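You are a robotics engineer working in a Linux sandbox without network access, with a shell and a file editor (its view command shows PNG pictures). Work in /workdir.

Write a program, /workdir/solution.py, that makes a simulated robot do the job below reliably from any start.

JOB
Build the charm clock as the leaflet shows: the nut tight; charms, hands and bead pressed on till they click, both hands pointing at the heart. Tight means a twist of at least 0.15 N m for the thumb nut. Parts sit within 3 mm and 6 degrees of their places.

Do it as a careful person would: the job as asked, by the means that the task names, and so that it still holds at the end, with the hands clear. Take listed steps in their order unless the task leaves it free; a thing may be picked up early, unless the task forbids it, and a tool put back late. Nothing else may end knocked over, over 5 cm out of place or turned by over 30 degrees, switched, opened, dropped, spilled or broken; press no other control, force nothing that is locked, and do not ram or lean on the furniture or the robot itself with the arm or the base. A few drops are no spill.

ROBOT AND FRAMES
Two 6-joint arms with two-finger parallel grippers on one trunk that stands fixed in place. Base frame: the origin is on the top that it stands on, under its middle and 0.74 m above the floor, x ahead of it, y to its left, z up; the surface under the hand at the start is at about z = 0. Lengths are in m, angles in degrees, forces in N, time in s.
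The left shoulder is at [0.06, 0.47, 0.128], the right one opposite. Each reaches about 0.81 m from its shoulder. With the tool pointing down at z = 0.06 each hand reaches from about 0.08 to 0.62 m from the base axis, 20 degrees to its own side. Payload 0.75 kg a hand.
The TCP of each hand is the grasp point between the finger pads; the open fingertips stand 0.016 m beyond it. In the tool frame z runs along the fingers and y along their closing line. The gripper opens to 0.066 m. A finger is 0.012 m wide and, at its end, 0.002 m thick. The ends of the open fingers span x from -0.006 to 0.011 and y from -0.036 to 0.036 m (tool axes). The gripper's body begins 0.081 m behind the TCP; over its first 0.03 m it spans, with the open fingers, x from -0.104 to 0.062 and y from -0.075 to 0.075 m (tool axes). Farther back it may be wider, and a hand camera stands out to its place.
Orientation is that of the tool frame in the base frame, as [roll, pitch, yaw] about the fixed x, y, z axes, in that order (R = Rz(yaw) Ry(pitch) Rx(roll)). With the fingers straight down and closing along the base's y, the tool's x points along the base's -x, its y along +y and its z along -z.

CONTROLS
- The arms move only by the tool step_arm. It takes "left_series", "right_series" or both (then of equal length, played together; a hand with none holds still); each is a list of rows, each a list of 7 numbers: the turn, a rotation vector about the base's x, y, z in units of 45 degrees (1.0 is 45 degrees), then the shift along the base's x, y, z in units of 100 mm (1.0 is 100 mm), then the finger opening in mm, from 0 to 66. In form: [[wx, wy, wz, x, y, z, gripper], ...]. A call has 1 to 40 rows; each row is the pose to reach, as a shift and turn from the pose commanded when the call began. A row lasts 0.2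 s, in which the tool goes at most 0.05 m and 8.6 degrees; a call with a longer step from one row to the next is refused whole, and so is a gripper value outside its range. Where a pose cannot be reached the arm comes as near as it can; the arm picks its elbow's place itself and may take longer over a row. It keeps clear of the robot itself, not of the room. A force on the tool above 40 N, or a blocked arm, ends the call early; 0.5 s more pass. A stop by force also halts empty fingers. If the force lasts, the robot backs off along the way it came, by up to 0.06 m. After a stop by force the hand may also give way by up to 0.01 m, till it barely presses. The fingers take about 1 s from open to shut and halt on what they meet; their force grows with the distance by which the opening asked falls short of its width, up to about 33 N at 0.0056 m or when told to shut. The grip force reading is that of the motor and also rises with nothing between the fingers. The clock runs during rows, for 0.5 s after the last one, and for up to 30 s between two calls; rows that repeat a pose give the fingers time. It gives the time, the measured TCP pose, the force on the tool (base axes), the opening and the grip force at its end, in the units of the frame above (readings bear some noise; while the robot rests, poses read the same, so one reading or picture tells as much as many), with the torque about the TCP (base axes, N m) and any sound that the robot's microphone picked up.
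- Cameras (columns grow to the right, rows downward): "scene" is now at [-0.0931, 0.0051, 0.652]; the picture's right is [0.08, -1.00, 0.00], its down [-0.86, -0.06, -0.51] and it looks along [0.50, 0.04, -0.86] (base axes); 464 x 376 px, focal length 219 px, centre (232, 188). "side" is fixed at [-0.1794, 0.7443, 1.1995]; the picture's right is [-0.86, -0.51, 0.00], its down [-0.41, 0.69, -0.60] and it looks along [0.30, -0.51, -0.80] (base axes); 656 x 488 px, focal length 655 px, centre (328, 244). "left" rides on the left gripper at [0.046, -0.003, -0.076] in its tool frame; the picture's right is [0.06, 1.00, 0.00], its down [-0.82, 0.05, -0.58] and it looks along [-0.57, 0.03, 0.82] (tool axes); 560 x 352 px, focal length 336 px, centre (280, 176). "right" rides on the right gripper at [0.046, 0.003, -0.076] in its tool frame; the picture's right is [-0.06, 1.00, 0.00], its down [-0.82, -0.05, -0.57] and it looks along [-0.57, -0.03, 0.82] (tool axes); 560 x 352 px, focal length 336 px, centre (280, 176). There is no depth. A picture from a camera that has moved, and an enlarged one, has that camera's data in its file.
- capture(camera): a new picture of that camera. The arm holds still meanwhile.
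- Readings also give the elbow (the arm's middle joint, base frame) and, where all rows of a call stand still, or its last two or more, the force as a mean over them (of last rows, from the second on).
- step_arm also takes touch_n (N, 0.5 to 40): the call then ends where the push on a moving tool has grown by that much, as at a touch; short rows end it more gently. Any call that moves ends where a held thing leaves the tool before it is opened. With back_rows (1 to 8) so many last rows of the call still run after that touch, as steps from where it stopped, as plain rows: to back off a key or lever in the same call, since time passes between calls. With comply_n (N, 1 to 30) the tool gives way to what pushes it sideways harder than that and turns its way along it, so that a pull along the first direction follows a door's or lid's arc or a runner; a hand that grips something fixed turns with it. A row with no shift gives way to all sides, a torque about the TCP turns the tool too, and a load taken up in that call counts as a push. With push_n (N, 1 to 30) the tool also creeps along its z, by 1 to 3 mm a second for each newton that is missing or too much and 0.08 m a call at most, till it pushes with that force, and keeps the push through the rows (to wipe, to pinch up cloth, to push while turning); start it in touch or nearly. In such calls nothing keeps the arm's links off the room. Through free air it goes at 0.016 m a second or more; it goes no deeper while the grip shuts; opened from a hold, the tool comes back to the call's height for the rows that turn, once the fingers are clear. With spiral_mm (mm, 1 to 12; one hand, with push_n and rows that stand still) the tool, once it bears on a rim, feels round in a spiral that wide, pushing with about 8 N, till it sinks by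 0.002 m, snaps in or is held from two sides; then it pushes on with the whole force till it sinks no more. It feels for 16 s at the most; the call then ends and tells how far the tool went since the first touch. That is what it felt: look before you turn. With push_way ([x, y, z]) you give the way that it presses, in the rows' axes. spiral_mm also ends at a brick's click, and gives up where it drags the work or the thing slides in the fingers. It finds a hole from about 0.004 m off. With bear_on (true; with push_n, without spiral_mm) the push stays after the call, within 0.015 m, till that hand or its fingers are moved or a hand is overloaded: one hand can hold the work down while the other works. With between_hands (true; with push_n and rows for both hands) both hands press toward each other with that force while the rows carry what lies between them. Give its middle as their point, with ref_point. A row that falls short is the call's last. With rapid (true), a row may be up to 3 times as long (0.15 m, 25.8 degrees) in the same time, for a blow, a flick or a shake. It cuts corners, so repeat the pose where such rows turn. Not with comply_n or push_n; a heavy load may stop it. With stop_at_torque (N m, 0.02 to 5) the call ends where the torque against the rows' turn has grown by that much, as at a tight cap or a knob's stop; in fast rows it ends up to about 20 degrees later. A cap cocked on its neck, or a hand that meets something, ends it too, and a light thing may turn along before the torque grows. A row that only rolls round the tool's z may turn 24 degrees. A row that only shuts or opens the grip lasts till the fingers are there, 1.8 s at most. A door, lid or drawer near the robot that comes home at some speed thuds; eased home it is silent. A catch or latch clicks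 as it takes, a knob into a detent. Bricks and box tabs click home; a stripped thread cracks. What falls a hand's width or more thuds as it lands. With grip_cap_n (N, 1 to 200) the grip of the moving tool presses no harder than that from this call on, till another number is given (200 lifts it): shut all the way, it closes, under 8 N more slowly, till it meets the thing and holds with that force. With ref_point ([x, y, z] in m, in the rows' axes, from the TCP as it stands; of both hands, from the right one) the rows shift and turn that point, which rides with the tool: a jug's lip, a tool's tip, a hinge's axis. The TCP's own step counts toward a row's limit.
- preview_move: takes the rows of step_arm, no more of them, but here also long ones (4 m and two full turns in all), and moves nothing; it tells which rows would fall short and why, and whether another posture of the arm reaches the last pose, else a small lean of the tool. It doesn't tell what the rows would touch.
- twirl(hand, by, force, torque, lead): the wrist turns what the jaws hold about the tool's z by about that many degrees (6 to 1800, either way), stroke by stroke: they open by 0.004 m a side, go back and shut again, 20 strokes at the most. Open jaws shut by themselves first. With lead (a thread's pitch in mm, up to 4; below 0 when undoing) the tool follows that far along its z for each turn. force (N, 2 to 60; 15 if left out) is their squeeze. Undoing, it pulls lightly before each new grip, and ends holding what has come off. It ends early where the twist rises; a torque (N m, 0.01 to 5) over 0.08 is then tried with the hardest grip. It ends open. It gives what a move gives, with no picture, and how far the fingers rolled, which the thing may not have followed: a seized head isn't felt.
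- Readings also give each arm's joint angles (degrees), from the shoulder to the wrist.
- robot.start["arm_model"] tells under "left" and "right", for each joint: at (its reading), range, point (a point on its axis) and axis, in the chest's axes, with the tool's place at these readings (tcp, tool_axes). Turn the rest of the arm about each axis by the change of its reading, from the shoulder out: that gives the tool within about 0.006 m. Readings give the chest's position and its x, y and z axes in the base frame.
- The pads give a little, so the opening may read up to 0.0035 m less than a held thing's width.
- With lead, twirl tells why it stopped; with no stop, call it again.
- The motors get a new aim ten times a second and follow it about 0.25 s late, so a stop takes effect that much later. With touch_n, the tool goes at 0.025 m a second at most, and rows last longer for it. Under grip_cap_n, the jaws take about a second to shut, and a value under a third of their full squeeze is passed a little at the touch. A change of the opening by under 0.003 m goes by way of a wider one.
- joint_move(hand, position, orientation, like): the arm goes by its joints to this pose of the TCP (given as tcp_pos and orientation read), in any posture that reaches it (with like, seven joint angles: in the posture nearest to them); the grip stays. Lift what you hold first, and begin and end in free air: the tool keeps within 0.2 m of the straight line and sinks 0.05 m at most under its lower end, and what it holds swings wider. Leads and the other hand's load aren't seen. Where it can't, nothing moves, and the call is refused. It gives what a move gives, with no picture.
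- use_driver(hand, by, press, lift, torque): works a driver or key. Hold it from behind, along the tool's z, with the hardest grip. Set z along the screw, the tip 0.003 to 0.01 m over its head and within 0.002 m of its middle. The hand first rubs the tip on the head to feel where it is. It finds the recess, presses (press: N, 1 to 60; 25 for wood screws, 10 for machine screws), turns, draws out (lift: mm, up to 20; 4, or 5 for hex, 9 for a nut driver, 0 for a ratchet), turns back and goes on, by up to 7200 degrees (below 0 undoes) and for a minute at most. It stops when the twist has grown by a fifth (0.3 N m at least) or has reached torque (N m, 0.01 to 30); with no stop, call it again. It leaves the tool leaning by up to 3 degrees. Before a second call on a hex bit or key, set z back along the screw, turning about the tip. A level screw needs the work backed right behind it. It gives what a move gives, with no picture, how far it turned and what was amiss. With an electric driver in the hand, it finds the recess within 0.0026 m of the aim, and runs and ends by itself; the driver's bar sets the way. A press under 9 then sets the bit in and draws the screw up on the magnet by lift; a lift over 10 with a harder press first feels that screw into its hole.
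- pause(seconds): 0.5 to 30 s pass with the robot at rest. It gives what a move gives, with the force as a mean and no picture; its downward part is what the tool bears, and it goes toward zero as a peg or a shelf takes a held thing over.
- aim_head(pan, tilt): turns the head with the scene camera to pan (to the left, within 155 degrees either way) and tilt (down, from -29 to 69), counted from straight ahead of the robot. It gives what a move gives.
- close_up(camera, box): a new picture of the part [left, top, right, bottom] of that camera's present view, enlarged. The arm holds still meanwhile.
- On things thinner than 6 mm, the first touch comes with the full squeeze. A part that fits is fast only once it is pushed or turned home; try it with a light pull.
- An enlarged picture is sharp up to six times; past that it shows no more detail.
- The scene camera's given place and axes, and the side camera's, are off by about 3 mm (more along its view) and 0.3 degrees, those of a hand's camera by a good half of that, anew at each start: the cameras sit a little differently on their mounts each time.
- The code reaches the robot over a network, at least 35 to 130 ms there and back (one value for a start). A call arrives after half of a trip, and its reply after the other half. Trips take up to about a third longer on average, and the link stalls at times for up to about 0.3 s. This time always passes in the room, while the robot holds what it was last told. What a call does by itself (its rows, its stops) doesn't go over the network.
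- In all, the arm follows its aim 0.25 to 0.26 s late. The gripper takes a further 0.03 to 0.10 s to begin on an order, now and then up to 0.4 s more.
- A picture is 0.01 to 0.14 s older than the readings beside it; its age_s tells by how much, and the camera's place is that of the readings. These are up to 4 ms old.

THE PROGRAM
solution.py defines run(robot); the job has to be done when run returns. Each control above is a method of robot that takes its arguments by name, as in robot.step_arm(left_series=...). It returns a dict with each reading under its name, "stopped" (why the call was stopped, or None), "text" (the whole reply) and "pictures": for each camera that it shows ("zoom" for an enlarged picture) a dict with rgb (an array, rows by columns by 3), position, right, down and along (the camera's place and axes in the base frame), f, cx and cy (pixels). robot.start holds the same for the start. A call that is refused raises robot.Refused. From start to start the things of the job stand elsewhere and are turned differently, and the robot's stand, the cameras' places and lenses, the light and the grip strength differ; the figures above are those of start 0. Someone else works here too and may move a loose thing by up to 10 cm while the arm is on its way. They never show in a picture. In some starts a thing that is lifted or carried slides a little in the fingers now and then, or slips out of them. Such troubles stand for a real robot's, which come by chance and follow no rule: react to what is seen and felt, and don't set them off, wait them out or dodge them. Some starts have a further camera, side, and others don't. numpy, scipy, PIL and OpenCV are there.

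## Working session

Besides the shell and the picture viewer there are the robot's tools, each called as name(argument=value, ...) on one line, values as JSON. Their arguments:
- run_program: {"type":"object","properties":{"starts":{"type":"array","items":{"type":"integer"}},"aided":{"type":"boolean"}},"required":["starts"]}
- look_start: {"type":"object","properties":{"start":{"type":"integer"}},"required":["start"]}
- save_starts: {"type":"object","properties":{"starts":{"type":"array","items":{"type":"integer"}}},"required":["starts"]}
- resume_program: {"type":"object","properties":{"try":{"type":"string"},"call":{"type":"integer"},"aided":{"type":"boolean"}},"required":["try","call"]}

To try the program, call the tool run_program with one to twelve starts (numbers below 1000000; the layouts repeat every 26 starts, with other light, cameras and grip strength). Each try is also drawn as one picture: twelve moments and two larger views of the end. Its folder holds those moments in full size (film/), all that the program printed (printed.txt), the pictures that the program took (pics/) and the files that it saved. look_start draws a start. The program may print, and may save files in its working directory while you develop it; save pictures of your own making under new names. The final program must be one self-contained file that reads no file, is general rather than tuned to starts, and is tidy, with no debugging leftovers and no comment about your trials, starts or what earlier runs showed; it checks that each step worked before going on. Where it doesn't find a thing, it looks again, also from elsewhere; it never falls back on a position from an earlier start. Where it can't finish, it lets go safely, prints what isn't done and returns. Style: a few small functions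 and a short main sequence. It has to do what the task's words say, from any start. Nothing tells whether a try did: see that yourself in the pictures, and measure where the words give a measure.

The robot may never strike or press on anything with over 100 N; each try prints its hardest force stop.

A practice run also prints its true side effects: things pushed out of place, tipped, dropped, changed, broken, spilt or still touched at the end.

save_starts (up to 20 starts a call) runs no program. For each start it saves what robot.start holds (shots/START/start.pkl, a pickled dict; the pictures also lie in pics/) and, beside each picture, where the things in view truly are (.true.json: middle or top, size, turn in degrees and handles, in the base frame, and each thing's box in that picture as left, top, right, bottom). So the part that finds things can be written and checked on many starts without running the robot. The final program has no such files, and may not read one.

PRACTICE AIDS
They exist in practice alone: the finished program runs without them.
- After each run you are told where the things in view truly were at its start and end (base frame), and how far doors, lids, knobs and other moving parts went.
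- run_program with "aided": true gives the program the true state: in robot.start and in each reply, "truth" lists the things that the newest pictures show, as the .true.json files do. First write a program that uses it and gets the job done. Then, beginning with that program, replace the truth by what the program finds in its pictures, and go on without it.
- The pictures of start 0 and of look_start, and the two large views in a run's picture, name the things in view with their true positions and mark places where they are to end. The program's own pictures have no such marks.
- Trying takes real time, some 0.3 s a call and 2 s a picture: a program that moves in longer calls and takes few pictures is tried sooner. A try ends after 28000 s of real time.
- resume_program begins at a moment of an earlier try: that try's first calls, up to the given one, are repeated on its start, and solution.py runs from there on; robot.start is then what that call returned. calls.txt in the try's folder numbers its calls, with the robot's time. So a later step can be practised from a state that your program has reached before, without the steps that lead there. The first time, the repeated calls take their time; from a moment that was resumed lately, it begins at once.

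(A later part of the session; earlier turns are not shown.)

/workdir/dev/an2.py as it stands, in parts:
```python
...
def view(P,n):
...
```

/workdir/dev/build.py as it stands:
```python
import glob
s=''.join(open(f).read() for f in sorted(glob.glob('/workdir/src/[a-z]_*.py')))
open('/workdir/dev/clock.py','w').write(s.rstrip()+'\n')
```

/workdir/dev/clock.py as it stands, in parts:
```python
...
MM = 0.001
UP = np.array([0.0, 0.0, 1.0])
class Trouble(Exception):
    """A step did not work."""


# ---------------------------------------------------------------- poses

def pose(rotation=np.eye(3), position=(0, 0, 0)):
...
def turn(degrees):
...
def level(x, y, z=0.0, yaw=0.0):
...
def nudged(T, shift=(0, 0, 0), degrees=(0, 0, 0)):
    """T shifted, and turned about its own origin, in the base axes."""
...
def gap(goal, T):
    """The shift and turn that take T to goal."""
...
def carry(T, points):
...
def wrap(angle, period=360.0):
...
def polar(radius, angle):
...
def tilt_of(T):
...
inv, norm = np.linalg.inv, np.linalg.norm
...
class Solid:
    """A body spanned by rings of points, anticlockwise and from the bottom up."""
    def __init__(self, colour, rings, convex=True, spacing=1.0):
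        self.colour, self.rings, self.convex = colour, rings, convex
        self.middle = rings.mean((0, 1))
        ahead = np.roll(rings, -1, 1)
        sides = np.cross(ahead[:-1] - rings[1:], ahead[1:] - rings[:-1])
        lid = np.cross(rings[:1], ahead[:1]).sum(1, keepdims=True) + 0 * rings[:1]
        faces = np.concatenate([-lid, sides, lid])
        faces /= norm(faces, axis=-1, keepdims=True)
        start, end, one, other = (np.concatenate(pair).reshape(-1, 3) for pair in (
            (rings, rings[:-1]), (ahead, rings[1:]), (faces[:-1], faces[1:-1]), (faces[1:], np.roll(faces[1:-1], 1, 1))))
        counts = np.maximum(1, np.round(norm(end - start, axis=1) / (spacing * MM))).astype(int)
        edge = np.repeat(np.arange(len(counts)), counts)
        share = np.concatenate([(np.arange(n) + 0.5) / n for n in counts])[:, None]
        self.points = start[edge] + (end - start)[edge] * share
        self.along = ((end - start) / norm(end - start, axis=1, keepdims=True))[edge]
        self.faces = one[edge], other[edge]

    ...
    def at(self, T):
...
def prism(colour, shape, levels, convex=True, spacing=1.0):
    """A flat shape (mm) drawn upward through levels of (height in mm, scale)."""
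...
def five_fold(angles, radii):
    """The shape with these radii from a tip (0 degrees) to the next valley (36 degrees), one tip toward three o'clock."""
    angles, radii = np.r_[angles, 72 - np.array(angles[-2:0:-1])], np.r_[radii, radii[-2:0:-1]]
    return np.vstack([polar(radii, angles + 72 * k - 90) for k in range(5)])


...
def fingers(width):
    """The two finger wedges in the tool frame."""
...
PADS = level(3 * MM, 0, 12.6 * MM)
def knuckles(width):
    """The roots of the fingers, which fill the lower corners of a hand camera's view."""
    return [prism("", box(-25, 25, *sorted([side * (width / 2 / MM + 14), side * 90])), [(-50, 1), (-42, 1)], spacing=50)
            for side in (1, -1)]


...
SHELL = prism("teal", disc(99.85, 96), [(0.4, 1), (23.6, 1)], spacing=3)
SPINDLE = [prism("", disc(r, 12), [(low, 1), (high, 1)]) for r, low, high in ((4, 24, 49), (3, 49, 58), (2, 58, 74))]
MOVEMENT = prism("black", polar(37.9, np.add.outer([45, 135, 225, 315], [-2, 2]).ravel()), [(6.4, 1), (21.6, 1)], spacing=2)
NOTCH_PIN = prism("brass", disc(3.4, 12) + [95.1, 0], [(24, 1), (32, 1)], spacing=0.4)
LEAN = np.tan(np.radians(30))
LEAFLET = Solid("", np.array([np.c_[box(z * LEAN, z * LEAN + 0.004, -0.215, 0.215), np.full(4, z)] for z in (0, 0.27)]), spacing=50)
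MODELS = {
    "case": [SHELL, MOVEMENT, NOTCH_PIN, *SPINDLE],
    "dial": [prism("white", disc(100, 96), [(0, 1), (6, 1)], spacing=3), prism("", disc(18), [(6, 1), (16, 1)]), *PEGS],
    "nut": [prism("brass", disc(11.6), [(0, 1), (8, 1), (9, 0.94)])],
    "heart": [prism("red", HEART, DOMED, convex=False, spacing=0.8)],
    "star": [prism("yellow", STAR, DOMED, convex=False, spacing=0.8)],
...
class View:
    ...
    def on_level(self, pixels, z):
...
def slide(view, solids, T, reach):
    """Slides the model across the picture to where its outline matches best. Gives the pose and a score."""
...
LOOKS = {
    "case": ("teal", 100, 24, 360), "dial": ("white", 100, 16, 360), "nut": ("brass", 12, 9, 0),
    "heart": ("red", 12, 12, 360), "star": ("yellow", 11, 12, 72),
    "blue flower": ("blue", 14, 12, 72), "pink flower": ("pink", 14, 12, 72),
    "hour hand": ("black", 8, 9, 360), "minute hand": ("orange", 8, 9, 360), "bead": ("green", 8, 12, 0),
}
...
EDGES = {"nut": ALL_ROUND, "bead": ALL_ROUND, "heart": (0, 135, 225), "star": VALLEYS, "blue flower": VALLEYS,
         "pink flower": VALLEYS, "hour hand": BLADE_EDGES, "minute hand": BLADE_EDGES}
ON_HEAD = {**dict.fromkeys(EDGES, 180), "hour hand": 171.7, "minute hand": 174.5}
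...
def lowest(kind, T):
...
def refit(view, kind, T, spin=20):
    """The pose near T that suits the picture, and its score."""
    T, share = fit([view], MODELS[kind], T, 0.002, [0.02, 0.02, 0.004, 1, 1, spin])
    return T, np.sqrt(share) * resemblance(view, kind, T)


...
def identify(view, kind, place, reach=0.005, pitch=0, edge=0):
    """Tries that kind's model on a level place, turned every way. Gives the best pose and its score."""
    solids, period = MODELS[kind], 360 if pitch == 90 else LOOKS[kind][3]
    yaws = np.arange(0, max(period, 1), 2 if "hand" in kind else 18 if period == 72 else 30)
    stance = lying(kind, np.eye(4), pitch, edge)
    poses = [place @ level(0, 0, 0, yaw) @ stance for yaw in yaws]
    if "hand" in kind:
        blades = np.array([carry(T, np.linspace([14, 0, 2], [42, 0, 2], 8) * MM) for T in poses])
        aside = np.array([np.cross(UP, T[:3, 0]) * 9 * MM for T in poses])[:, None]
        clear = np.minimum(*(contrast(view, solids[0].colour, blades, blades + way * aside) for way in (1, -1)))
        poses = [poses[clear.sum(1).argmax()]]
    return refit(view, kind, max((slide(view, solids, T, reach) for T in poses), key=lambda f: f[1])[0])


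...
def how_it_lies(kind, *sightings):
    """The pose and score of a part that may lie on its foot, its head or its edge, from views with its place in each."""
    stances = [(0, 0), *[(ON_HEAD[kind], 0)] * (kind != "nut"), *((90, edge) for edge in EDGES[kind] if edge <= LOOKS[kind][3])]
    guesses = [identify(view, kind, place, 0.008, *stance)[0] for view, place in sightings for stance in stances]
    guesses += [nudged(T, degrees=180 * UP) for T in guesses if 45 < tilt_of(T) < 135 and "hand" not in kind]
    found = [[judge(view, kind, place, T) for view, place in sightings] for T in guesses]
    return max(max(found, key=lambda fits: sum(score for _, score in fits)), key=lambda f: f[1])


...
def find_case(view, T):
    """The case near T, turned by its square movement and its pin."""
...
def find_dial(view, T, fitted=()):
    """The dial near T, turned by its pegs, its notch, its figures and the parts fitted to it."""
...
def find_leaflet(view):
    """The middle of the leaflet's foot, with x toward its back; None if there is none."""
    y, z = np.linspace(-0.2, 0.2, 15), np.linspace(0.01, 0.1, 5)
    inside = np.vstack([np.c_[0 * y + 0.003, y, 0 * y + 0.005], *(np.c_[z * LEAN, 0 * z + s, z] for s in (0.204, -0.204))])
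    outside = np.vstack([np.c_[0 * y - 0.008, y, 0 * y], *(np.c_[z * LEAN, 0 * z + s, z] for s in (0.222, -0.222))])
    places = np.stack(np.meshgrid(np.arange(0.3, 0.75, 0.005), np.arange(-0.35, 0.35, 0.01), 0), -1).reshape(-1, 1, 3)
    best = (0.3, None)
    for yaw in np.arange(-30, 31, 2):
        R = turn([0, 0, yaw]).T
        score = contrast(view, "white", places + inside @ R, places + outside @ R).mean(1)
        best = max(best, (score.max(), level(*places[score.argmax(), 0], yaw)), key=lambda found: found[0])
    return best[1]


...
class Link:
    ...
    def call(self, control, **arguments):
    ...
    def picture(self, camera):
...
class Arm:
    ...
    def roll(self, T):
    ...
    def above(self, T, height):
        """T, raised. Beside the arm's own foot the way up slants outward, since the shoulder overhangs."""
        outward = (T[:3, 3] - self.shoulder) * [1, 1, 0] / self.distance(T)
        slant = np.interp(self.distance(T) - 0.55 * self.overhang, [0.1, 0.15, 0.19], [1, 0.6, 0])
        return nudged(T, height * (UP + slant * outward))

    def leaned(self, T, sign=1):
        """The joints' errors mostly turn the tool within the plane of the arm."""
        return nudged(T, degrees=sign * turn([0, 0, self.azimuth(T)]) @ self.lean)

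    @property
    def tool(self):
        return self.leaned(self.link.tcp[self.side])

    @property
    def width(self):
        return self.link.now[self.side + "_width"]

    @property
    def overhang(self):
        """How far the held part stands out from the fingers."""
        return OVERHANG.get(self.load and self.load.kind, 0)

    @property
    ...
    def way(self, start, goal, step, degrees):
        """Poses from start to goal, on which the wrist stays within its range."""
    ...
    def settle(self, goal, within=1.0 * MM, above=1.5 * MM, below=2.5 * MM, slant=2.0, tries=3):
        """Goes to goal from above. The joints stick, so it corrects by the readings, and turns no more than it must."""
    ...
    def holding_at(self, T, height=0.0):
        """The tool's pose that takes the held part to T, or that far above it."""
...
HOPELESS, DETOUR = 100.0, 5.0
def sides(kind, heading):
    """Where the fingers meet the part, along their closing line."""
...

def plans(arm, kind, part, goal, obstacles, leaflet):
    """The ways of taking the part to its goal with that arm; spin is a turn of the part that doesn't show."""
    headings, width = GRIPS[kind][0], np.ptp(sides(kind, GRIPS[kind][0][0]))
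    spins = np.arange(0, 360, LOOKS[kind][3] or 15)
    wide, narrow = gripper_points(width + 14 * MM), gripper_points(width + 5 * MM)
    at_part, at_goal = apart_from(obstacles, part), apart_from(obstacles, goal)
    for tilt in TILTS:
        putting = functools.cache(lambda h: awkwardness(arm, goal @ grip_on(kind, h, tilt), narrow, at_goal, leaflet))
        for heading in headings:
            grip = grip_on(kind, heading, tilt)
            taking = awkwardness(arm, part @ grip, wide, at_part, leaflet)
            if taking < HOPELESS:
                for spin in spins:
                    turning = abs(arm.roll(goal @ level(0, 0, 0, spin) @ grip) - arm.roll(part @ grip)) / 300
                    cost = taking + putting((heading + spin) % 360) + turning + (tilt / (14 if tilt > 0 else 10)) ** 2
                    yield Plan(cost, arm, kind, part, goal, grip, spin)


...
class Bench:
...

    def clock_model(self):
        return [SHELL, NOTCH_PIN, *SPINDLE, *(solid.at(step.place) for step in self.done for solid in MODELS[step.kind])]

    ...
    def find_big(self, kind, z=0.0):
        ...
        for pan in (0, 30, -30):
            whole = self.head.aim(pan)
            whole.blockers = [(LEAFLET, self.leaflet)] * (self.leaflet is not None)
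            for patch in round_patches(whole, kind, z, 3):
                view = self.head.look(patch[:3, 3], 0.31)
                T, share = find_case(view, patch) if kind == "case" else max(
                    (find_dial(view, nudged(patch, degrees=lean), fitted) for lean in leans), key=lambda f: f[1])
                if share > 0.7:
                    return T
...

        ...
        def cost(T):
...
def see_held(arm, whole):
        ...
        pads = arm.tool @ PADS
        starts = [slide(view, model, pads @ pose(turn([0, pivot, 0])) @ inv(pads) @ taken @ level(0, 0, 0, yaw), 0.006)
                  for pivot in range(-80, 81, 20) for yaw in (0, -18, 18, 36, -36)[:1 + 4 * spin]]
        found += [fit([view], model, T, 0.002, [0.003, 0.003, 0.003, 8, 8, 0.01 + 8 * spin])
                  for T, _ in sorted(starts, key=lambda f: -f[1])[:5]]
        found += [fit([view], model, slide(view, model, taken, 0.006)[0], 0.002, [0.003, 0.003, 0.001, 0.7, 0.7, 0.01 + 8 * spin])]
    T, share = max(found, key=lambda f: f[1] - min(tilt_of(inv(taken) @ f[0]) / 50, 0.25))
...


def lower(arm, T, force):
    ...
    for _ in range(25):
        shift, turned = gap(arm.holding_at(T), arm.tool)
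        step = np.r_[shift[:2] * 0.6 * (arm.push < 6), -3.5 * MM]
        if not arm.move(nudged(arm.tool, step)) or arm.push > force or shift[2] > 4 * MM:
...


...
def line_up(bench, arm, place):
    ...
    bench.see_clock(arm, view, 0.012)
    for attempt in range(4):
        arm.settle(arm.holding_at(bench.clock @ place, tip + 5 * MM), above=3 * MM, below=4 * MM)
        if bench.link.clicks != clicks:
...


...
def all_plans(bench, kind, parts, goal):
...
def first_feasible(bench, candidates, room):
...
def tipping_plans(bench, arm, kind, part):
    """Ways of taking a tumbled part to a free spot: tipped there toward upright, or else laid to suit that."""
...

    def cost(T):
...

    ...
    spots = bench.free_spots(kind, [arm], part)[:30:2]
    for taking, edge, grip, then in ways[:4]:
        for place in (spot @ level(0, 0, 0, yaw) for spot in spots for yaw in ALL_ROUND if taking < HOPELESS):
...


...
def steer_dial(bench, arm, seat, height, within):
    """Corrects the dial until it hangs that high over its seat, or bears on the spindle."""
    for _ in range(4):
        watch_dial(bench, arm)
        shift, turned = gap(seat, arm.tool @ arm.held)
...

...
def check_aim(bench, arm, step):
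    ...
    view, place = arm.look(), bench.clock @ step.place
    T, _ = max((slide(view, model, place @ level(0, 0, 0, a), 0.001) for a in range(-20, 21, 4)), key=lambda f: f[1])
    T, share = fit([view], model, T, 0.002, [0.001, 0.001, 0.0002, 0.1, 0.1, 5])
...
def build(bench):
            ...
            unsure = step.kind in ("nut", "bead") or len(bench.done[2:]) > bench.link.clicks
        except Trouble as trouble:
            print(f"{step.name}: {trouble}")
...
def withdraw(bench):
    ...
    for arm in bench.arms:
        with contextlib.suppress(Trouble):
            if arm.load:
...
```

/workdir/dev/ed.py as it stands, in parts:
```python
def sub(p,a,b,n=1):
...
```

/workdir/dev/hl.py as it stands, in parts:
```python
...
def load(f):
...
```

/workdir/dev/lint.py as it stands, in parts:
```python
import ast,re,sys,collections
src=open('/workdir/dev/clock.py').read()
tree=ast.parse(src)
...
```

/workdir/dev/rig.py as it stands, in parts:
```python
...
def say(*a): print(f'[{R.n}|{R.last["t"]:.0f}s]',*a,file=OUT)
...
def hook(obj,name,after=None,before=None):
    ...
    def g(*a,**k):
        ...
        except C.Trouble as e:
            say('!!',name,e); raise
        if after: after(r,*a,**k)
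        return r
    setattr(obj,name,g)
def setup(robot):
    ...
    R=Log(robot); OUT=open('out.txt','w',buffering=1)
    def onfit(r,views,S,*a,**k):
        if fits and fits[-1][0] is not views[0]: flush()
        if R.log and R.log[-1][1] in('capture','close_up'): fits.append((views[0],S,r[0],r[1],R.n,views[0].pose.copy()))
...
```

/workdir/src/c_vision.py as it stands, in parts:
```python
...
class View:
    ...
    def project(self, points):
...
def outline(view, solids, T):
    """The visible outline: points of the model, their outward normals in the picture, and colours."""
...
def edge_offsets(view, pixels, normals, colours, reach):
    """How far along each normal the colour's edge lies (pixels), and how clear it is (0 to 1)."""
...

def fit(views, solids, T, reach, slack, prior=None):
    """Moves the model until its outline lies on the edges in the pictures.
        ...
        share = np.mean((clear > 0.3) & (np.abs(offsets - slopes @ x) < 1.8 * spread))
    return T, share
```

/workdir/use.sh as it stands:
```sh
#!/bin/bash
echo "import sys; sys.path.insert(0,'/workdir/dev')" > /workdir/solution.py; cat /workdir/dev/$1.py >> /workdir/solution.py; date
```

```bash
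cd /workdir && rm -rf src_bak047 && cp -r src src_bak047 && cat dev/ed.py && cat > /tmp/tidy1.py <<'E'
import sys; sys.path.insert(0,'/workdir/dev')
from ed import *
B,Cv,D,E_,F,G,H,I=['src/'+n+'.py' for n in 'b_models c_vision d_finding e_robot f_planning g_bench h_steps i_main'.split()]
sub(B,'''        start, end, one, other = (np.concatenate(pair).reshape(-1, 3) for pair in (
            (rings, rings[:-1]), (ahead, rings[1:]), (faces[:-1], faces[1:-1]), (faces[1:], np.roll(faces[1:-1], 1, 1))))
''','''        # The edges run round each ring and from ring to ring; each lies between two faces.
        start, end, one, other = (np.concatenate(pair).reshape(-1, 3) for pair in (
            (rings, rings[:-1]), (ahead, rings[1:]),
            (faces[:-1], faces[1:-1]), (faces[1:], np.roll(faces[1:-1], 1, 1))))
''')
sub(B,'''    """The shape with these radii from a tip (0 degrees) to the next valley (36 degrees), one tip toward three o'clock."""''',
'''    """The shape with these radii from a tip (0 degrees) to the next valley (36); one tip points to three o'clock."""''')
sub(B,'''    return [prism("", box(-25, 25, *sorted([side * (width / 2 / MM + 14), side * 90])), [(-50, 1), (-42, 1)], spacing=50)
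            for side in (1, -1)]
''','''    shapes = [box(-25, 25, *sorted([side * (width / 2 / MM + 14), side * 90])) for side in (1, -1)]
    return [prism("", shape, [(-50, 1), (-42, 1)], spacing=50) for shape in shapes]
''')
sub(B,'''MOVEMENT = prism("black", polar(37.9, np.add.outer([45, 135, 225, 315], [-2, 2]).ravel()), [(6.4, 1), (21.6, 1)], spacing=2)''',
'''MOVEMENT = prism("black", polar(37.9, [43, 47, 133, 137, 223, 227, 313, 317]), [(6.4, 1), (21.6, 1)], spacing=2)''')
sub(B,'''LEAFLET = Solid("", np.array([np.c_[box(z * LEAN, z * LEAN + 0.004, -0.215, 0.215), np.full(4, z)] for z in (0, 0.27)]), spacing=50)''',
'''LEAFLET = Solid("", np.array([np.c_[box(z * LEAN, z * LEAN + 0.004, -0.215, 0.215), np.full(4, z)]
                              for z in (0, 0.27)]), spacing=50)''')

span(Cv,'def fit(views','    return T, share\n','''def edge_misses(view, solids, T, reach):
    """A row for each point of the outline, in pixels: its move with each of the pose's six numbers,
    the offset of its edge, how clear that is, the offset that still counts as a hit, and its noise."""
    points, normals, colours = outline(view, solids, T)
    if len(points) < 5:
        return np.zeros((0, 10))
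    points = carry(T, points)
    pixels, scale = view.project(points), view.scale(points.mean(0))
    span = max(reach * scale, 0.7 * MM * scale, 3.0)
    offsets, clear = edge_offsets(view, pixels, normals, colours, span)
    steps = [1e-5] * 3 + [0.01] * 3
    moves = [carry(nudged(T, x[:3], x[3:]) @ inv(T), points) for x in np.diag(steps)]
    slopes = np.sum((view.project(np.array(moves)) - pixels) * normals, -1).T / steps
    noise = np.hypot(0.5, 0.15 * MM * scale) * np.sqrt(max(1, len(points) / 80))
    return np.c_[slopes, offsets, clear, np.full((len(points), 2), [max(span / 4, 0.8), noise])]


def fit(view, solids, T, reach, slack, prior=None):
    """Moves the model until its outline lies on the edges in the picture.

    slack tells how far it may well be from prior: x, y, z and three turns.
    Gives the pose and the share of the outline that found its edge.
    """
    prior = T if prior is None else prior
    stiffness = np.diag(1 / np.square(slack))
    for stage in (1, 0.6, 0.35, 0.2, 0.1, 0.1):
        rows = edge_misses(view, solids, T, reach * stage)
        if not len(rows):
            return T, 0.0
        slopes, (offsets, clear, spread, noise) = rows[:, :6], rows[:, 6:].T
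        x = np.zeros(6)
        for softness in (3, 2, 1, 1, 1):
            weights = clear / (1 + ((offsets - slopes @ x) / (spread * softness)) ** 2) ** 2 / noise ** 2
            x = np.linalg.solve(slopes.T * weights @ slopes + stiffness,
                                slopes.T * weights @ offsets + stiffness @ np.r_[gap(prior, T)])
        T = nudged(T, x[:3], x[3:])
    return T, np.mean((clear > 0.3) & (np.abs(offsets - slopes @ x) < 1.8 * spread))
''')
E
python3 /tmp/tidy1.py; tail -12 src/c_vision.py | cat -A | tail -12; grep -n "fit(\[" src/*.py | wc -l;  grep -n "[ (]fit(" src/*.py | grep -v "fit(\[view\]"
```

```text
def sub(p,a,b,n=1):
    p='/workdir/'+p; s=open(p).read(); assert a in s,(p,a); assert n==0 or s.count(a)==n,(p,a,s.count(a)); open(p,'w').write(s.replace(a,b))
def span(p,a,b,new):
    p='/workdir/'+p; s=open(p).read(); i=s.index(a); j=s.index(b,i) if b else len(s); open(p,'w').write(s[:i]+new+s[j:])
            return T, 0.0$
        slopes, (offsets, clear, spread, noise) = rows[:, :6], rows[:, 6:].T$
        x = np.zeros(6)$
        for softness in (3, 2, 1, 1, 1):$
            weights = clear / (1 + ((offsets - slopes @ x) / (spread * softness)) ** 2) ** 2 / noise ** 2$
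            x = np.linalg.solve(slopes.T * weights @ slopes + stiffness,$
                                slopes.T * weights @ offsets + stiffness @ np.r_[gap(prior, T)])$
        T = nudged(T, x[:3], x[3:])$
    return T, np.mean((clear > 0.3) & (np.abs(offsets - slopes @ x) < 1.8 * spread))$
    return T, share$
$
$
17
src/c_vision.py:177:def fit(view, solids, T, reach, slack, prior=None):
```

```bash
cd /workdir && cat > /tmp/tidy2.py <<'E'
import sys,re,glob; sys.path.insert(0,'/workdir/dev')
from ed import *
B,Cv,D,E_,F,G,H,I=['src/'+n+'.py' for n in 'b_models c_vision d_finding e_robot f_planning g_bench h_steps i_main'.split()]
sub(Cv,'1.8 * spread))\n    return T, share\n','1.8 * spread))\n')
for f in glob.glob('/workdir/src/*.py'):
    s=open(f).read().replace('fit([view],','fit(view,'); 
    s=s.strip('\n')+'\n\n\n'
    open(f,'w').write(s)
sub('dev/rig.py','''    def onfit(r,views,S,*a,**k):
''','''    def onfit(r,view,S,*a,**k):
        views=[view]
''')
E
python3 /tmp/tidy2.py; python3 dev/build.py; python3 dev/lint.py; awk 'length>120 {print FILENAME":"FNR": "$0}' src/*.py
```

```text
unused local lower {'turned'}
unused local line_up {'attempt'}
30 long lines [(529, 121), (530, 128), (568, 123), (580, 130), (613, 123), (670, 126), (692, 122), (748, 123), (807, 124), (877, 123), (881, 130), (1018, 121), (1031, 125), (1049, 123), (1057, 123), (1112, 126), (1131, 121), (1164, 122), (1173, 124), (1178, 132), (1190, 131), (1191, 128), (1196, 128), (1204, 127), (1251, 129), (1305, 121), (1327, 130), (1351, 129), (1400, 126), (1418, 123)]
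triple blanks 0
src/d_finding.py:122:     """The pose and score of a part that may lie on its foot, its head or its edge, from views with its place in each."""
src/d_finding.py:123:     stances = [(0, 0), *[(ON_HEAD[kind], 0)] * (kind != "nut"), *((90, edge) for edge in EDGES[kind] if edge <= LOOKS[kind][3])]
src/d_finding.py:161:     T, _ = max((slide(view, [MOVEMENT], nudged(T, degrees=(0, 0, a)), 0.002) for a in range(0, 90, 4)), key=lambda f: f[1])
src/d_finding.py:173:     T, _ = max((slide(view, marks, T @ level(0, 0, 0, a), 0.003) for a in range(0, 360 if fitted else 30, 3)), key=lambda f: f[1])
src/d_finding.py:206:     inside = np.vstack([np.c_[0 * y + 0.003, y, 0 * y + 0.005], *(np.c_[z * LEAN, 0 * z + s, z] for s in (0.204, -0.204))])
src/e_robot.py:47:         return self.call("close_up", camera=camera, box=np.r_[corner, corner + size].astype(int).tolist())["pictures"]["zoom"]
src/e_robot.py:69:     load is the plan for the part in its fingers; taken and held are that part's first and present pose in the tool frame.
src/e_robot.py:125:         return [nudged(nudged(start, shift * s, rest * s), degrees=spin * s * UP) for s in np.arange(1, count + 1) / count]
src/e_robot.py:184:         self.link.call("step_arm", **self.rows(self.tool, [self.tool] * 3), push_n=12, push_way=[0, 0, -1], spiral_mm=width)
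src/f_planning.py:25:     return pose(R, (height * UP - R @ [2 if kind == "nut" else 3, 0, 12.6]) * MM + R[:, 1] * np.mean(sides(kind, heading)))
src/f_planning.py:29:     """The same for a part that lies pitched over that edge: the pads on its widest place, closing along the axis of its pitch."""
src/g_bench.py:34:         return [SHELL, NOTCH_PIN, *SPINDLE, *(solid.at(step.place) for step in self.done for solid in MODELS[step.kind])]
src/g_bench.py:47:         """The way up, across and down to goal, clear of the clock, the leaflet, the robot's trunk and the arm's own foot."""
src/g_bench.py:65:             raise Trouble(f"the {arm.load.kind} slipped out" if arm.load and arm.width < 8 * MM else "the arm was stopped")
src/g_bench.py:73:         """Takes the hand camera over that point, or as near as the arm reaches, facing away from the shoulder or aside."""
src/g_bench.py:128:         clock = [(solid, self.clock) for solid in self.clock_model()] + [(LEAFLET, self.leaflet)] * (self.leaflet is not None)
src/g_bench.py:147:         wanted = collections.Counter(step.kind for step in self.left_to_do if step.kind != "nut" or not self.nut_started)
src/g_bench.py:180:         return sorted((level(x, y) for x in np.arange(0.15, 0.46, 0.025) for y in np.arange(-0.4, 0.41, 0.025)), key=cost)
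src/h_steps.py:7:         T, _ = max((slide(view, model, nudged(near, degrees=a * UP), reach) for a in (-6, -3, 0, 3, 6)), key=lambda f: f[1])
src/h_steps.py:12:         starts = sorted((slide(view, model, near @ level(0, 0, 0, wrap(a, period or 1)), reach) for a in yaws), key=lambda f: -f[1])
src/h_steps.py:24:     """Lowers the open fingers around the part at T, correcting by the camera and by where they touch the table. Gives its pose."""
src/h_steps.py:25:     arm.settle(arm.above(T @ plan.grip, 0.015 if tilt_of(T) < 45 else 0.02), within=2 * MM, above=5 * MM, below=8 * MM, tries=2)
src/h_steps.py:30:         tips, foot = min(carry(arm.tool, finger.rings[1])[:, 2].min() for finger in fingers(arm.width)), lowest(plan.kind, T)[2]
src/h_steps.py:38:         if front < 1.5 + attempt / 4 and side < 2 and -shift[2] / MM < 1.5 + attempt / 2 and norm(turned) < 4 and arm.push < 8:
src/h_steps.py:85:         found += [fit(view, model, slide(view, model, taken, 0.006)[0], 0.002, [0.003, 0.003, 0.001, 0.7, 0.7, 0.01 + 8 * spin])]
src/h_steps.py:139:     return [nudged(pads, (turn(-swing) - np.eye(3)) @ (pads[:3, 3] - tip), 0.55 * swing) @ inv(PADS) for swing in swings]
src/h_steps.py:161:     return sorted((plan for part in parts for arm in bench.arms for plan in plans(arm, kind, part, goal, obstacles, bench.leaflet)
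src/h_steps.py:185:             candidates += [replace(plan, cost=plan.cost + onward.cost + DETOUR) for plan in all_plans(bench, kind, [part], stop)]
src/h_steps.py:234:     ways = sorted(((extra + cost(part @ grip), edge, grip, then) for extra, edge, grip, then in ways), key=lambda way: way[0])
src/h_steps.py:252:         candidates = [plan for arm in bench.arms for plan in tipping_plans(bench, arm, kind, part) if plan.cost < HOPELESS]
```

```bash
cd /workdir && cat > /tmp/tidy3.py <<'E'
import sys,re,glob; sys.path.insert(0,'/workdir/dev')
from ed import *
B,Cv,D,E_,F,G,H,I=['src/'+n+'.py' for n in 'b_models c_vision d_finding e_robot f_planning g_bench h_steps i_main'.split()]
sub(Cv,'''def edge_misses(''','''def best_of(found):
    """Of pairs of a pose and its score, the best."""
    return max(found, key=lambda pair: pair[1])


def best_few(found, count):
    return [T for T, _ in sorted(found, key=lambda pair: -pair[1])[:count]]


def edge_misses(''')
sub(D,'''max((slide(view, solids, T, reach) for T in poses), key=lambda f: f[1])[0])''','''best_of(slide(view, solids, T, reach) for T in poses)[0])''')
sub(D,'''    """The pose and score of a part that may lie on its foot, its head or its edge, from views with its place in each."""
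    stances = [(0, 0), *[(ON_HEAD[kind], 0)] * (kind != "nut"), *((90, edge) for edge in EDGES[kind] if edge <= LOOKS[kind][3])]
''','''    """The pose and score of a part that may lie on its foot, head or edge, from views with its place in each."""
    stances = [(0, 0)] if kind == "nut" else [(0, 0), (ON_HEAD[kind], 0)]
    stances += [(90, edge) for edge in EDGES[kind] if edge <= LOOKS[kind][3]]
''')
sub(D,'''    return max(max(found, key=lambda fits: sum(score for _, score in fits)), key=lambda f: f[1])''',
'''    return best_of(max(found, key=lambda fits: sum(score for _, score in fits)))''')
sub(D,'''    T, _ = max((slide(view, [MOVEMENT], nudged(T, degrees=(0, 0, a)), 0.002) for a in range(0, 90, 4)), key=lambda f: f[1])''',
'''    T, _ = best_of(slide(view, [MOVEMENT], nudged(T, degrees=a * UP), 0.002) for a in range(0, 90, 4))''')
sub(D,'''    T, _ = max((slide(view, marks, T @ level(0, 0, 0, a), 0.003) for a in range(0, 360 if fitted else 30, 3)), key=lambda f: f[1])''',
'''    T, _ = best_of(slide(view, marks, T @ level(0, 0, 0, a), 0.003) for a in range(0, 360 if fitted else 30, 3))''')
span(D,'    inside = np.vstack([np.c_[0 * y','    places = np.stack(np.meshgrid(np.arange(0.3, 0.75','''    inside, outside = (np.vstack([np.c_[0 * y + x, y, 0 * y + foot], *(np.c_[z * LEAN, 0 * z + s, z] for s in (w, -w))])
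                       for x, foot, w in ((0.003, 0.005, 0.204), (-0.008, 0, 0.222)))
''')
sub(D,'''max(best, (score.max(), level(*places[score.argmax(), 0], yaw)), key=lambda found: found[0])
    return best[1]''','''best_of([best, (level(*places[score.argmax(), 0], yaw), score.max())])
    return best[0]''')
sub(D,'best = (0.3, None)','best = (None, 0.3)')
sub(E_,'''        return self.call("close_up", camera=camera, box=np.r_[corner, corner + size].astype(int).tolist())["pictures"]["zoom"]''',
'''        part = np.r_[corner, corner + size].astype(int).tolist()
        return self.call("close_up", camera=camera, box=part)["pictures"]["zoom"]''')
sub(E_,'''    load is the plan for the part in its fingers; taken and held are that part's first and present pose in the tool frame.''',
'''    load is the plan for the part in its fingers.
    taken and held are that part's first and present pose in the tool frame.''')
sub(E_,'''        return [nudged(nudged(start, shift * s, rest * s), degrees=spin * s * UP) for s in np.arange(1, count + 1) / count]''',
'''        shares = np.arange(1, count + 1) / count
        return [nudged(nudged(start, shift * s, rest * s), degrees=spin * s * UP) for s in shares]''')
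sub(E_,'''        self.link.call("step_arm", **self.rows(self.tool, [self.tool] * 3), push_n=12, push_way=[0, 0, -1], spiral_mm=width)''',
'''        still = self.rows(self.tool, [self.tool] * 3)
        self.link.call("step_arm", **still, push_n=12, push_way=[0, 0, -1], spiral_mm=width)''')
sub(F,'''    return pose(R, (height * UP - R @ [2 if kind == "nut" else 3, 0, 12.6]) * MM + R[:, 1] * np.mean(sides(kind, heading)))''',
'''    pads = R[:, 1] * np.mean(sides(kind, heading)) + height * MM * UP
    return pose(R, pads - R @ [2 if kind == "nut" else 3, 0, 12.6] * MM)''')
sub(F,'''    """The same for a part that lies pitched over that edge: the pads on its widest place, closing along the axis of its pitch."""''',
'''    """The same for a part pitched over that edge: the pads on its widest place, on the axis of its pitch."""''')
sub(G,'''        return [SHELL, NOTCH_PIN, *SPINDLE, *(solid.at(step.place) for step in self.done for solid in MODELS[step.kind])]''',
'''        fitted = [solid.at(step.place) for step in self.done for solid in MODELS[step.kind]]
        return [SHELL, NOTCH_PIN, *SPINDLE, *fitted]''')
sub(G,'''clear of the clock, the leaflet, the robot's trunk and the arm's own foot."""''','''clear of the clock, the leaflet and the robot's own body."""''')
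sub(G,'''            raise Trouble(f"the {arm.load.kind} slipped out" if arm.load and arm.width < 8 * MM else "the arm was stopped")''',
'''            lost = arm.load and arm.width < 8 * MM
            raise Trouble(f"the {arm.load.kind} slipped out" if lost else "the arm was stopped")''')
sub(G,'''"""Takes the hand camera over that point, or as near as the arm reaches, facing away from the shoulder or aside."""''',
'''"""Takes the hand camera as nearly over that point as the arm reaches, facing outward or aside."""''')
sub(G,'''        clock = [(solid, self.clock) for solid in self.clock_model()] + [(LEAFLET, self.leaflet)] * (self.leaflet is not None)''',
'''        clock = [(solid, self.clock) for solid in self.clock_model()] + self.behind_leaflet''')
sub(G,'''            whole.blockers = [(LEAFLET, self.leaflet)] * (self.leaflet is not None)''','''            whole.blockers = self.behind_leaflet''')
sub(G,'''    def clock_model(self):''','''    @property
    def behind_leaflet(self):
        """What the leaflet hides; its own pictures of the parts don't count."""
        return [] if self.leaflet is None else [(LEAFLET, self.leaflet)]

    def clock_model(self):''')
sub(G,'''                T, share = find_case(view, patch) if kind == "case" else max(
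                    (find_dial(view, nudged(patch, degrees=lean), fitted) for lean in leans), key=lambda f: f[1])''',
'''                T, share = find_case(view, patch) if kind == "case" else best_of(
                    find_dial(view, nudged(patch, degrees=lean), fitted) for lean in leans)''')
sub(G,'''        wanted = collections.Counter(step.kind for step in self.left_to_do if step.kind != "nut" or not self.nut_started)
        wanted -= collections.Counter(arm.load.kind for arm in self.arms if arm.load)''',
'''        wanted = collections.Counter(step.kind for step in self.left_to_do)
        wanted -= collections.Counter([arm.load.kind for arm in self.arms if arm.load] + ["nut"] * self.nut_started)''')
sub(G,'''        return sorted((level(x, y) for x in np.arange(0.15, 0.46, 0.025) for y in np.arange(-0.4, 0.41, 0.025)), key=cost)''',
'''        grid = [level(x, y) for x in np.arange(0.15, 0.46, 0.025) for y in np.arange(-0.4, 0.41, 0.025)]
        return sorted(grid, key=cost)''')
sub(H,'''        T, _ = max((slide(view, model, nudged(near, degrees=a * UP), reach) for a in (-6, -3, 0, 3, 6)), key=lambda f: f[1])''',
'''        T, _ = best_of(slide(view, model, nudged(near, degrees=a * UP), reach) for a in (-6, -3, 0, 3, 6))''')
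sub(H,'''        starts = sorted((slide(view, model, near @ level(0, 0, 0, wrap(a, period or 1)), reach) for a in yaws), key=lambda f: -f[1])
        starts = [pose(S[:3, :3], view.on_level(view.project(S[:3, 3]), near[2, 3])) for S, _ in starts[:3]]
        T, share = max((fit(view, model, S, 0.003, slack) for S in starts), key=lambda f: f[1])''',
'''        starts = best_few((slide(view, model, near @ level(0, 0, 0, wrap(a, period or 1)), reach) for a in yaws), 3)
        starts = [pose(S[:3, :3], view.on_level(view.project(S[:3, 3]), near[2, 3])) for S in starts]
        T, share = best_of(fit(view, model, S, 0.003, slack) for S in starts)''')
sub(H,'''    """Lowers the open fingers around the part at T, correcting by the camera and by where they touch the table. Gives its pose."""
    arm.settle(arm.above(T @ plan.grip, 0.015 if tilt_of(T) < 45 else 0.02), within=2 * MM, above=5 * MM, below=8 * MM, tries=2)''',
'''    """Lowers the open fingers around the part at T, by the camera and by their touch on the table. Gives its pose."""
    over = arm.above(T @ plan.grip, 0.015 if tilt_of(T) < 45 else 0.02)
    arm.settle(over, within=2 * MM, above=5 * MM, below=8 * MM, tries=2)''')
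sub(H,'''        tips, foot = min(carry(arm.tool, finger.rings[1])[:, 2].min() for finger in fingers(arm.width)), lowest(plan.kind, T)[2]''',
'''        tips = min(carry(arm.tool, finger.rings[1])[:, 2].min() for finger in fingers(arm.width))
        foot = lowest(plan.kind, T)[2]''')
sub(H,'''        if front < 1.5 + attempt / 4 and side < 2 and -shift[2] / MM < 1.5 + attempt / 2 and norm(turned) < 4 and arm.push < 8:''',
'''        in_place = front < 1.5 + attempt / 4 and side < 2 and -shift[2] / MM < 1.5 + attempt / 2
        if in_place and norm(turned) < 4 and arm.push < 8:''')
sub(H,'''        starts = [slide(view, model, pads @ pose(turn([0, pivot, 0])) @ inv(pads) @ taken @ level(0, 0, 0, yaw), 0.006)
                  for pivot in range(-80, 81, 20) for yaw in (0, -18, 18, 36, -36)[:1 + 4 * spin]]
        found += [fit(view, model, T, 0.002, [0.003, 0.003, 0.003, 8, 8, 0.01 + 8 * spin])
                  for T, _ in sorted(starts, key=lambda f: -f[1])[:5]]
        found += [fit(view, model, slide(view, model, taken, 0.006)[0], 0.002, [0.003, 0.003, 0.001, 0.7, 0.7, 0.01 + 8 * spin])]''',
'''        starts = [slide(view, model, pads @ pose(turn([0, pivot, 0])) @ inv(pads) @ taken @ level(0, 0, 0, yaw), 0.006)
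                  for pivot in range(-80, 81, 20) for yaw in (0, -18, 18, 36, -36)[:1 + 4 * spin]]
        found += [fit(view, model, T, 0.002, [0.003, 0.003, 0.003, 8, 8, 0.01 + 8 * spin]) for T in best_few(starts, 5)]
        slid = slide(view, model, taken, 0.006)[0]
        found += [fit(view, model, slid, 0.002, [0.003, 0.003, 0.001, 0.7, 0.7, 0.01 + 8 * spin])]''')
sub(H,'''    return [nudged(pads, (turn(-swing) - np.eye(3)) @ (pads[:3, 3] - tip), 0.55 * swing) @ inv(PADS) for swing in swings]''',
'''    lever = pads[:3, 3] - tip
    return [nudged(pads, turn(-swing) @ lever - lever, 0.55 * swing) @ inv(PADS) for swing in swings]''')
sub(H,'''    return sorted((plan for part in parts for arm in bench.arms for plan in plans(arm, kind, part, goal, obstacles, bench.leaflet)
                   if plan.cost < HOPELESS), key=lambda plan: plan.cost)''',
'''    return ranked(plan for part in parts for arm in bench.arms
                  for plan in plans(arm, kind, part, goal, obstacles, bench.leaflet))''')
sub(H,'''            candidates += [replace(plan, cost=plan.cost + onward.cost + DETOUR) for plan in all_plans(bench, kind, [part], stop)]
''','''            candidates += [replace(plan, cost=plan.cost + onward.cost + DETOUR)
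                           for plan in all_plans(bench, kind, [part], stop)]
''')
sub(H,'''    ways = sorted(((extra + cost(part @ grip), edge, grip, then) for extra, edge, grip, then in ways), key=lambda way: way[0])
''','''    ways = [(extra + cost(part @ grip), edge, grip, then) for extra, edge, grip, then in ways]
''')
sub(H,'in ways[:4]:','in sorted(ways, key=lambda way: way[0])[:4]:')
sub(H,'''        candidates = [plan for arm in bench.arms for plan in tipping_plans(bench, arm, kind, part) if plan.cost < HOPELESS]
        plan = first_feasible(bench, sorted(candidates, key=lambda plan: plan.cost), 5 * MM)''',
'''        candidates = ranked(plan for arm in bench.arms for plan in tipping_plans(bench, arm, kind, part))
        plan = first_feasible(bench, candidates, 5 * MM)''')
sub(F,'''def plans(arm''','''def ranked(candidates):
    return sorted((plan for plan in candidates if plan.cost < HOPELESS), key=lambda plan: plan.cost)


def plans(arm''')
sub(H,'''        shift, turned = gap(arm.holding_at(T), arm.tool)
        step =''','''        shift, _ = gap(arm.holding_at(T), arm.tool)
        step =''')
sub(H,'''    for attempt in range(4):
        arm.settle(arm.holding_at(bench''','''    for _ in range(4):
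        arm.settle(arm.holding_at(bench''')
sub(H,'''    T, _ = max((slide(view, model, place @ level(0, 0, 0, a), 0.001) for a in range(-20, 21, 4)), key=lambda f: f[1])''',
'''    T, _ = best_of(slide(view, model, place @ level(0, 0, 0, a), 0.001) for a in range(-20, 21, 4))''')
E
python3 /tmp/tidy3.py; python3 dev/build.py; python3 dev/lint.py; awk 'length>120 {print FILENAME":"FNR": "$0}' src/*.py; grep -n "nut_started" src/*.py; grep -n "lambda f" src/*.py
```

```text
0 long lines []
triple blanks 0
src/g_bench.py:26:        self.done, self.nut_started, self.strokes = [], False, 0
src/g_bench.py:155:        wanted -= collections.Counter([arm.load.kind for arm in self.arms if arm.load] + ["nut"] * self.nut_started)
src/h_steps.py:352:    bench.nut_started = True
src/h_steps.py:394:    if not bench.nut_started:
src/i_main.py:36:        bench.nut_started = resemblance(view, "nut", T, strict=False) > 0.5
src/d_finding.py:128:    return best_of(max(found, key=lambda fits: sum(score for _, score in fits)))
src/d_finding.py:201:    return max(found, key=lambda f: f[1] - abs(wrap(yaw_of(f[0]) - yaw_of(near))) / 200)
src/g_bench.py:161:            for score, kind, T in sorted(found, key=lambda f: -f[0]):
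src/h_steps.py:89:    T, share = max(found, key=lambda f: f[1] - min(tilt_of(inv(taken) @ f[0]) / 50, 0.25))
src/h_steps.py:212:                   key=lambda f: f[1] - 5 * norm(middle(kind, f[0])[:2] - place[:2, 3]))
```

```bash
cd /workdir && cat > /tmp/tidy4.py <<'E'
import sys,re,glob; sys.path.insert(0,'/workdir/dev')
from ed import *
A,B,Cv,D,E_,F,G,H,I=['src/'+n+'.py' for n in 'a_geometry b_models c_vision d_finding e_robot f_planning g_bench h_steps i_main'.split()]
sub(G,'''        wanted = collections.Counter(step.kind for step in self.left_to_do)
        wanted -= collections.Counter([arm.load.kind for arm in self.arms if arm.load] + ["nut"] * self.nut_started)''',
'''        not_loose = [arm.load.kind for arm in self.arms if arm.load] + (["nut"] if self.nut_started else [])
        wanted = collections.Counter(step.kind for step in self.left_to_do) - collections.Counter(not_loose)''')
sub(A,'''    """A step did not work."""
''','''    """A step did not work."""


FAILURES = (Trouble, ValueError, cv2.error)  # A picture that makes no sense may also upset the arithmetic.
''')
sub(I,'except Trouble as trouble','except FAILURES as trouble')
sub(I,'contextlib.suppress(Trouble)','contextlib.suppress(*FAILURES)',3)
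sub('dev/rig.py','''            say('!!',name,e); raise
''','''            say('!!',name,e); raise
        except (ValueError,cv2.error):
            say('!!!! ARITHMETIC',name); traceback.print_exc(file=OUT); raise
''')
E
python3 /tmp/tidy4.py; python3 dev/build.py; python3 dev/lint.py; cd dev && python3 -c "import clock" && cd .. && ./use.sh full && cat dev/sum.py | head -40
```

```text
0 long lines []
triple blanks 0
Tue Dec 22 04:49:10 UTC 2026
"""summary of runs: python3 dev/sum.py 027 028 ..."""
import sys,glob,re
for a in sys.argv[1:]:
  for d in sorted(glob.glob(f'/workdir/runs/{a}*')):
    try: L=open(d+'/out.txt').read().split('\n')
    except Exception: continue
    print('=====',d.split('/')[-1],'done',sum('] DONE' in l for l in L),'lowers',sum('lower from' in l for l in L),'relay/aside',sum('SET_DOWN' in l for l in L),L[-2][:60])
    seen=None
    for l in L:
        if re.search(r'SPIRAL|AIMED|EVENT|TILTED|SLID|Traceback|Error|!! (press_fit|seat_dial|fasten_nut|take_stock)|pin_shows False',l) or 'out of reach, ' in l and 0: print('  ',l[:170])
```

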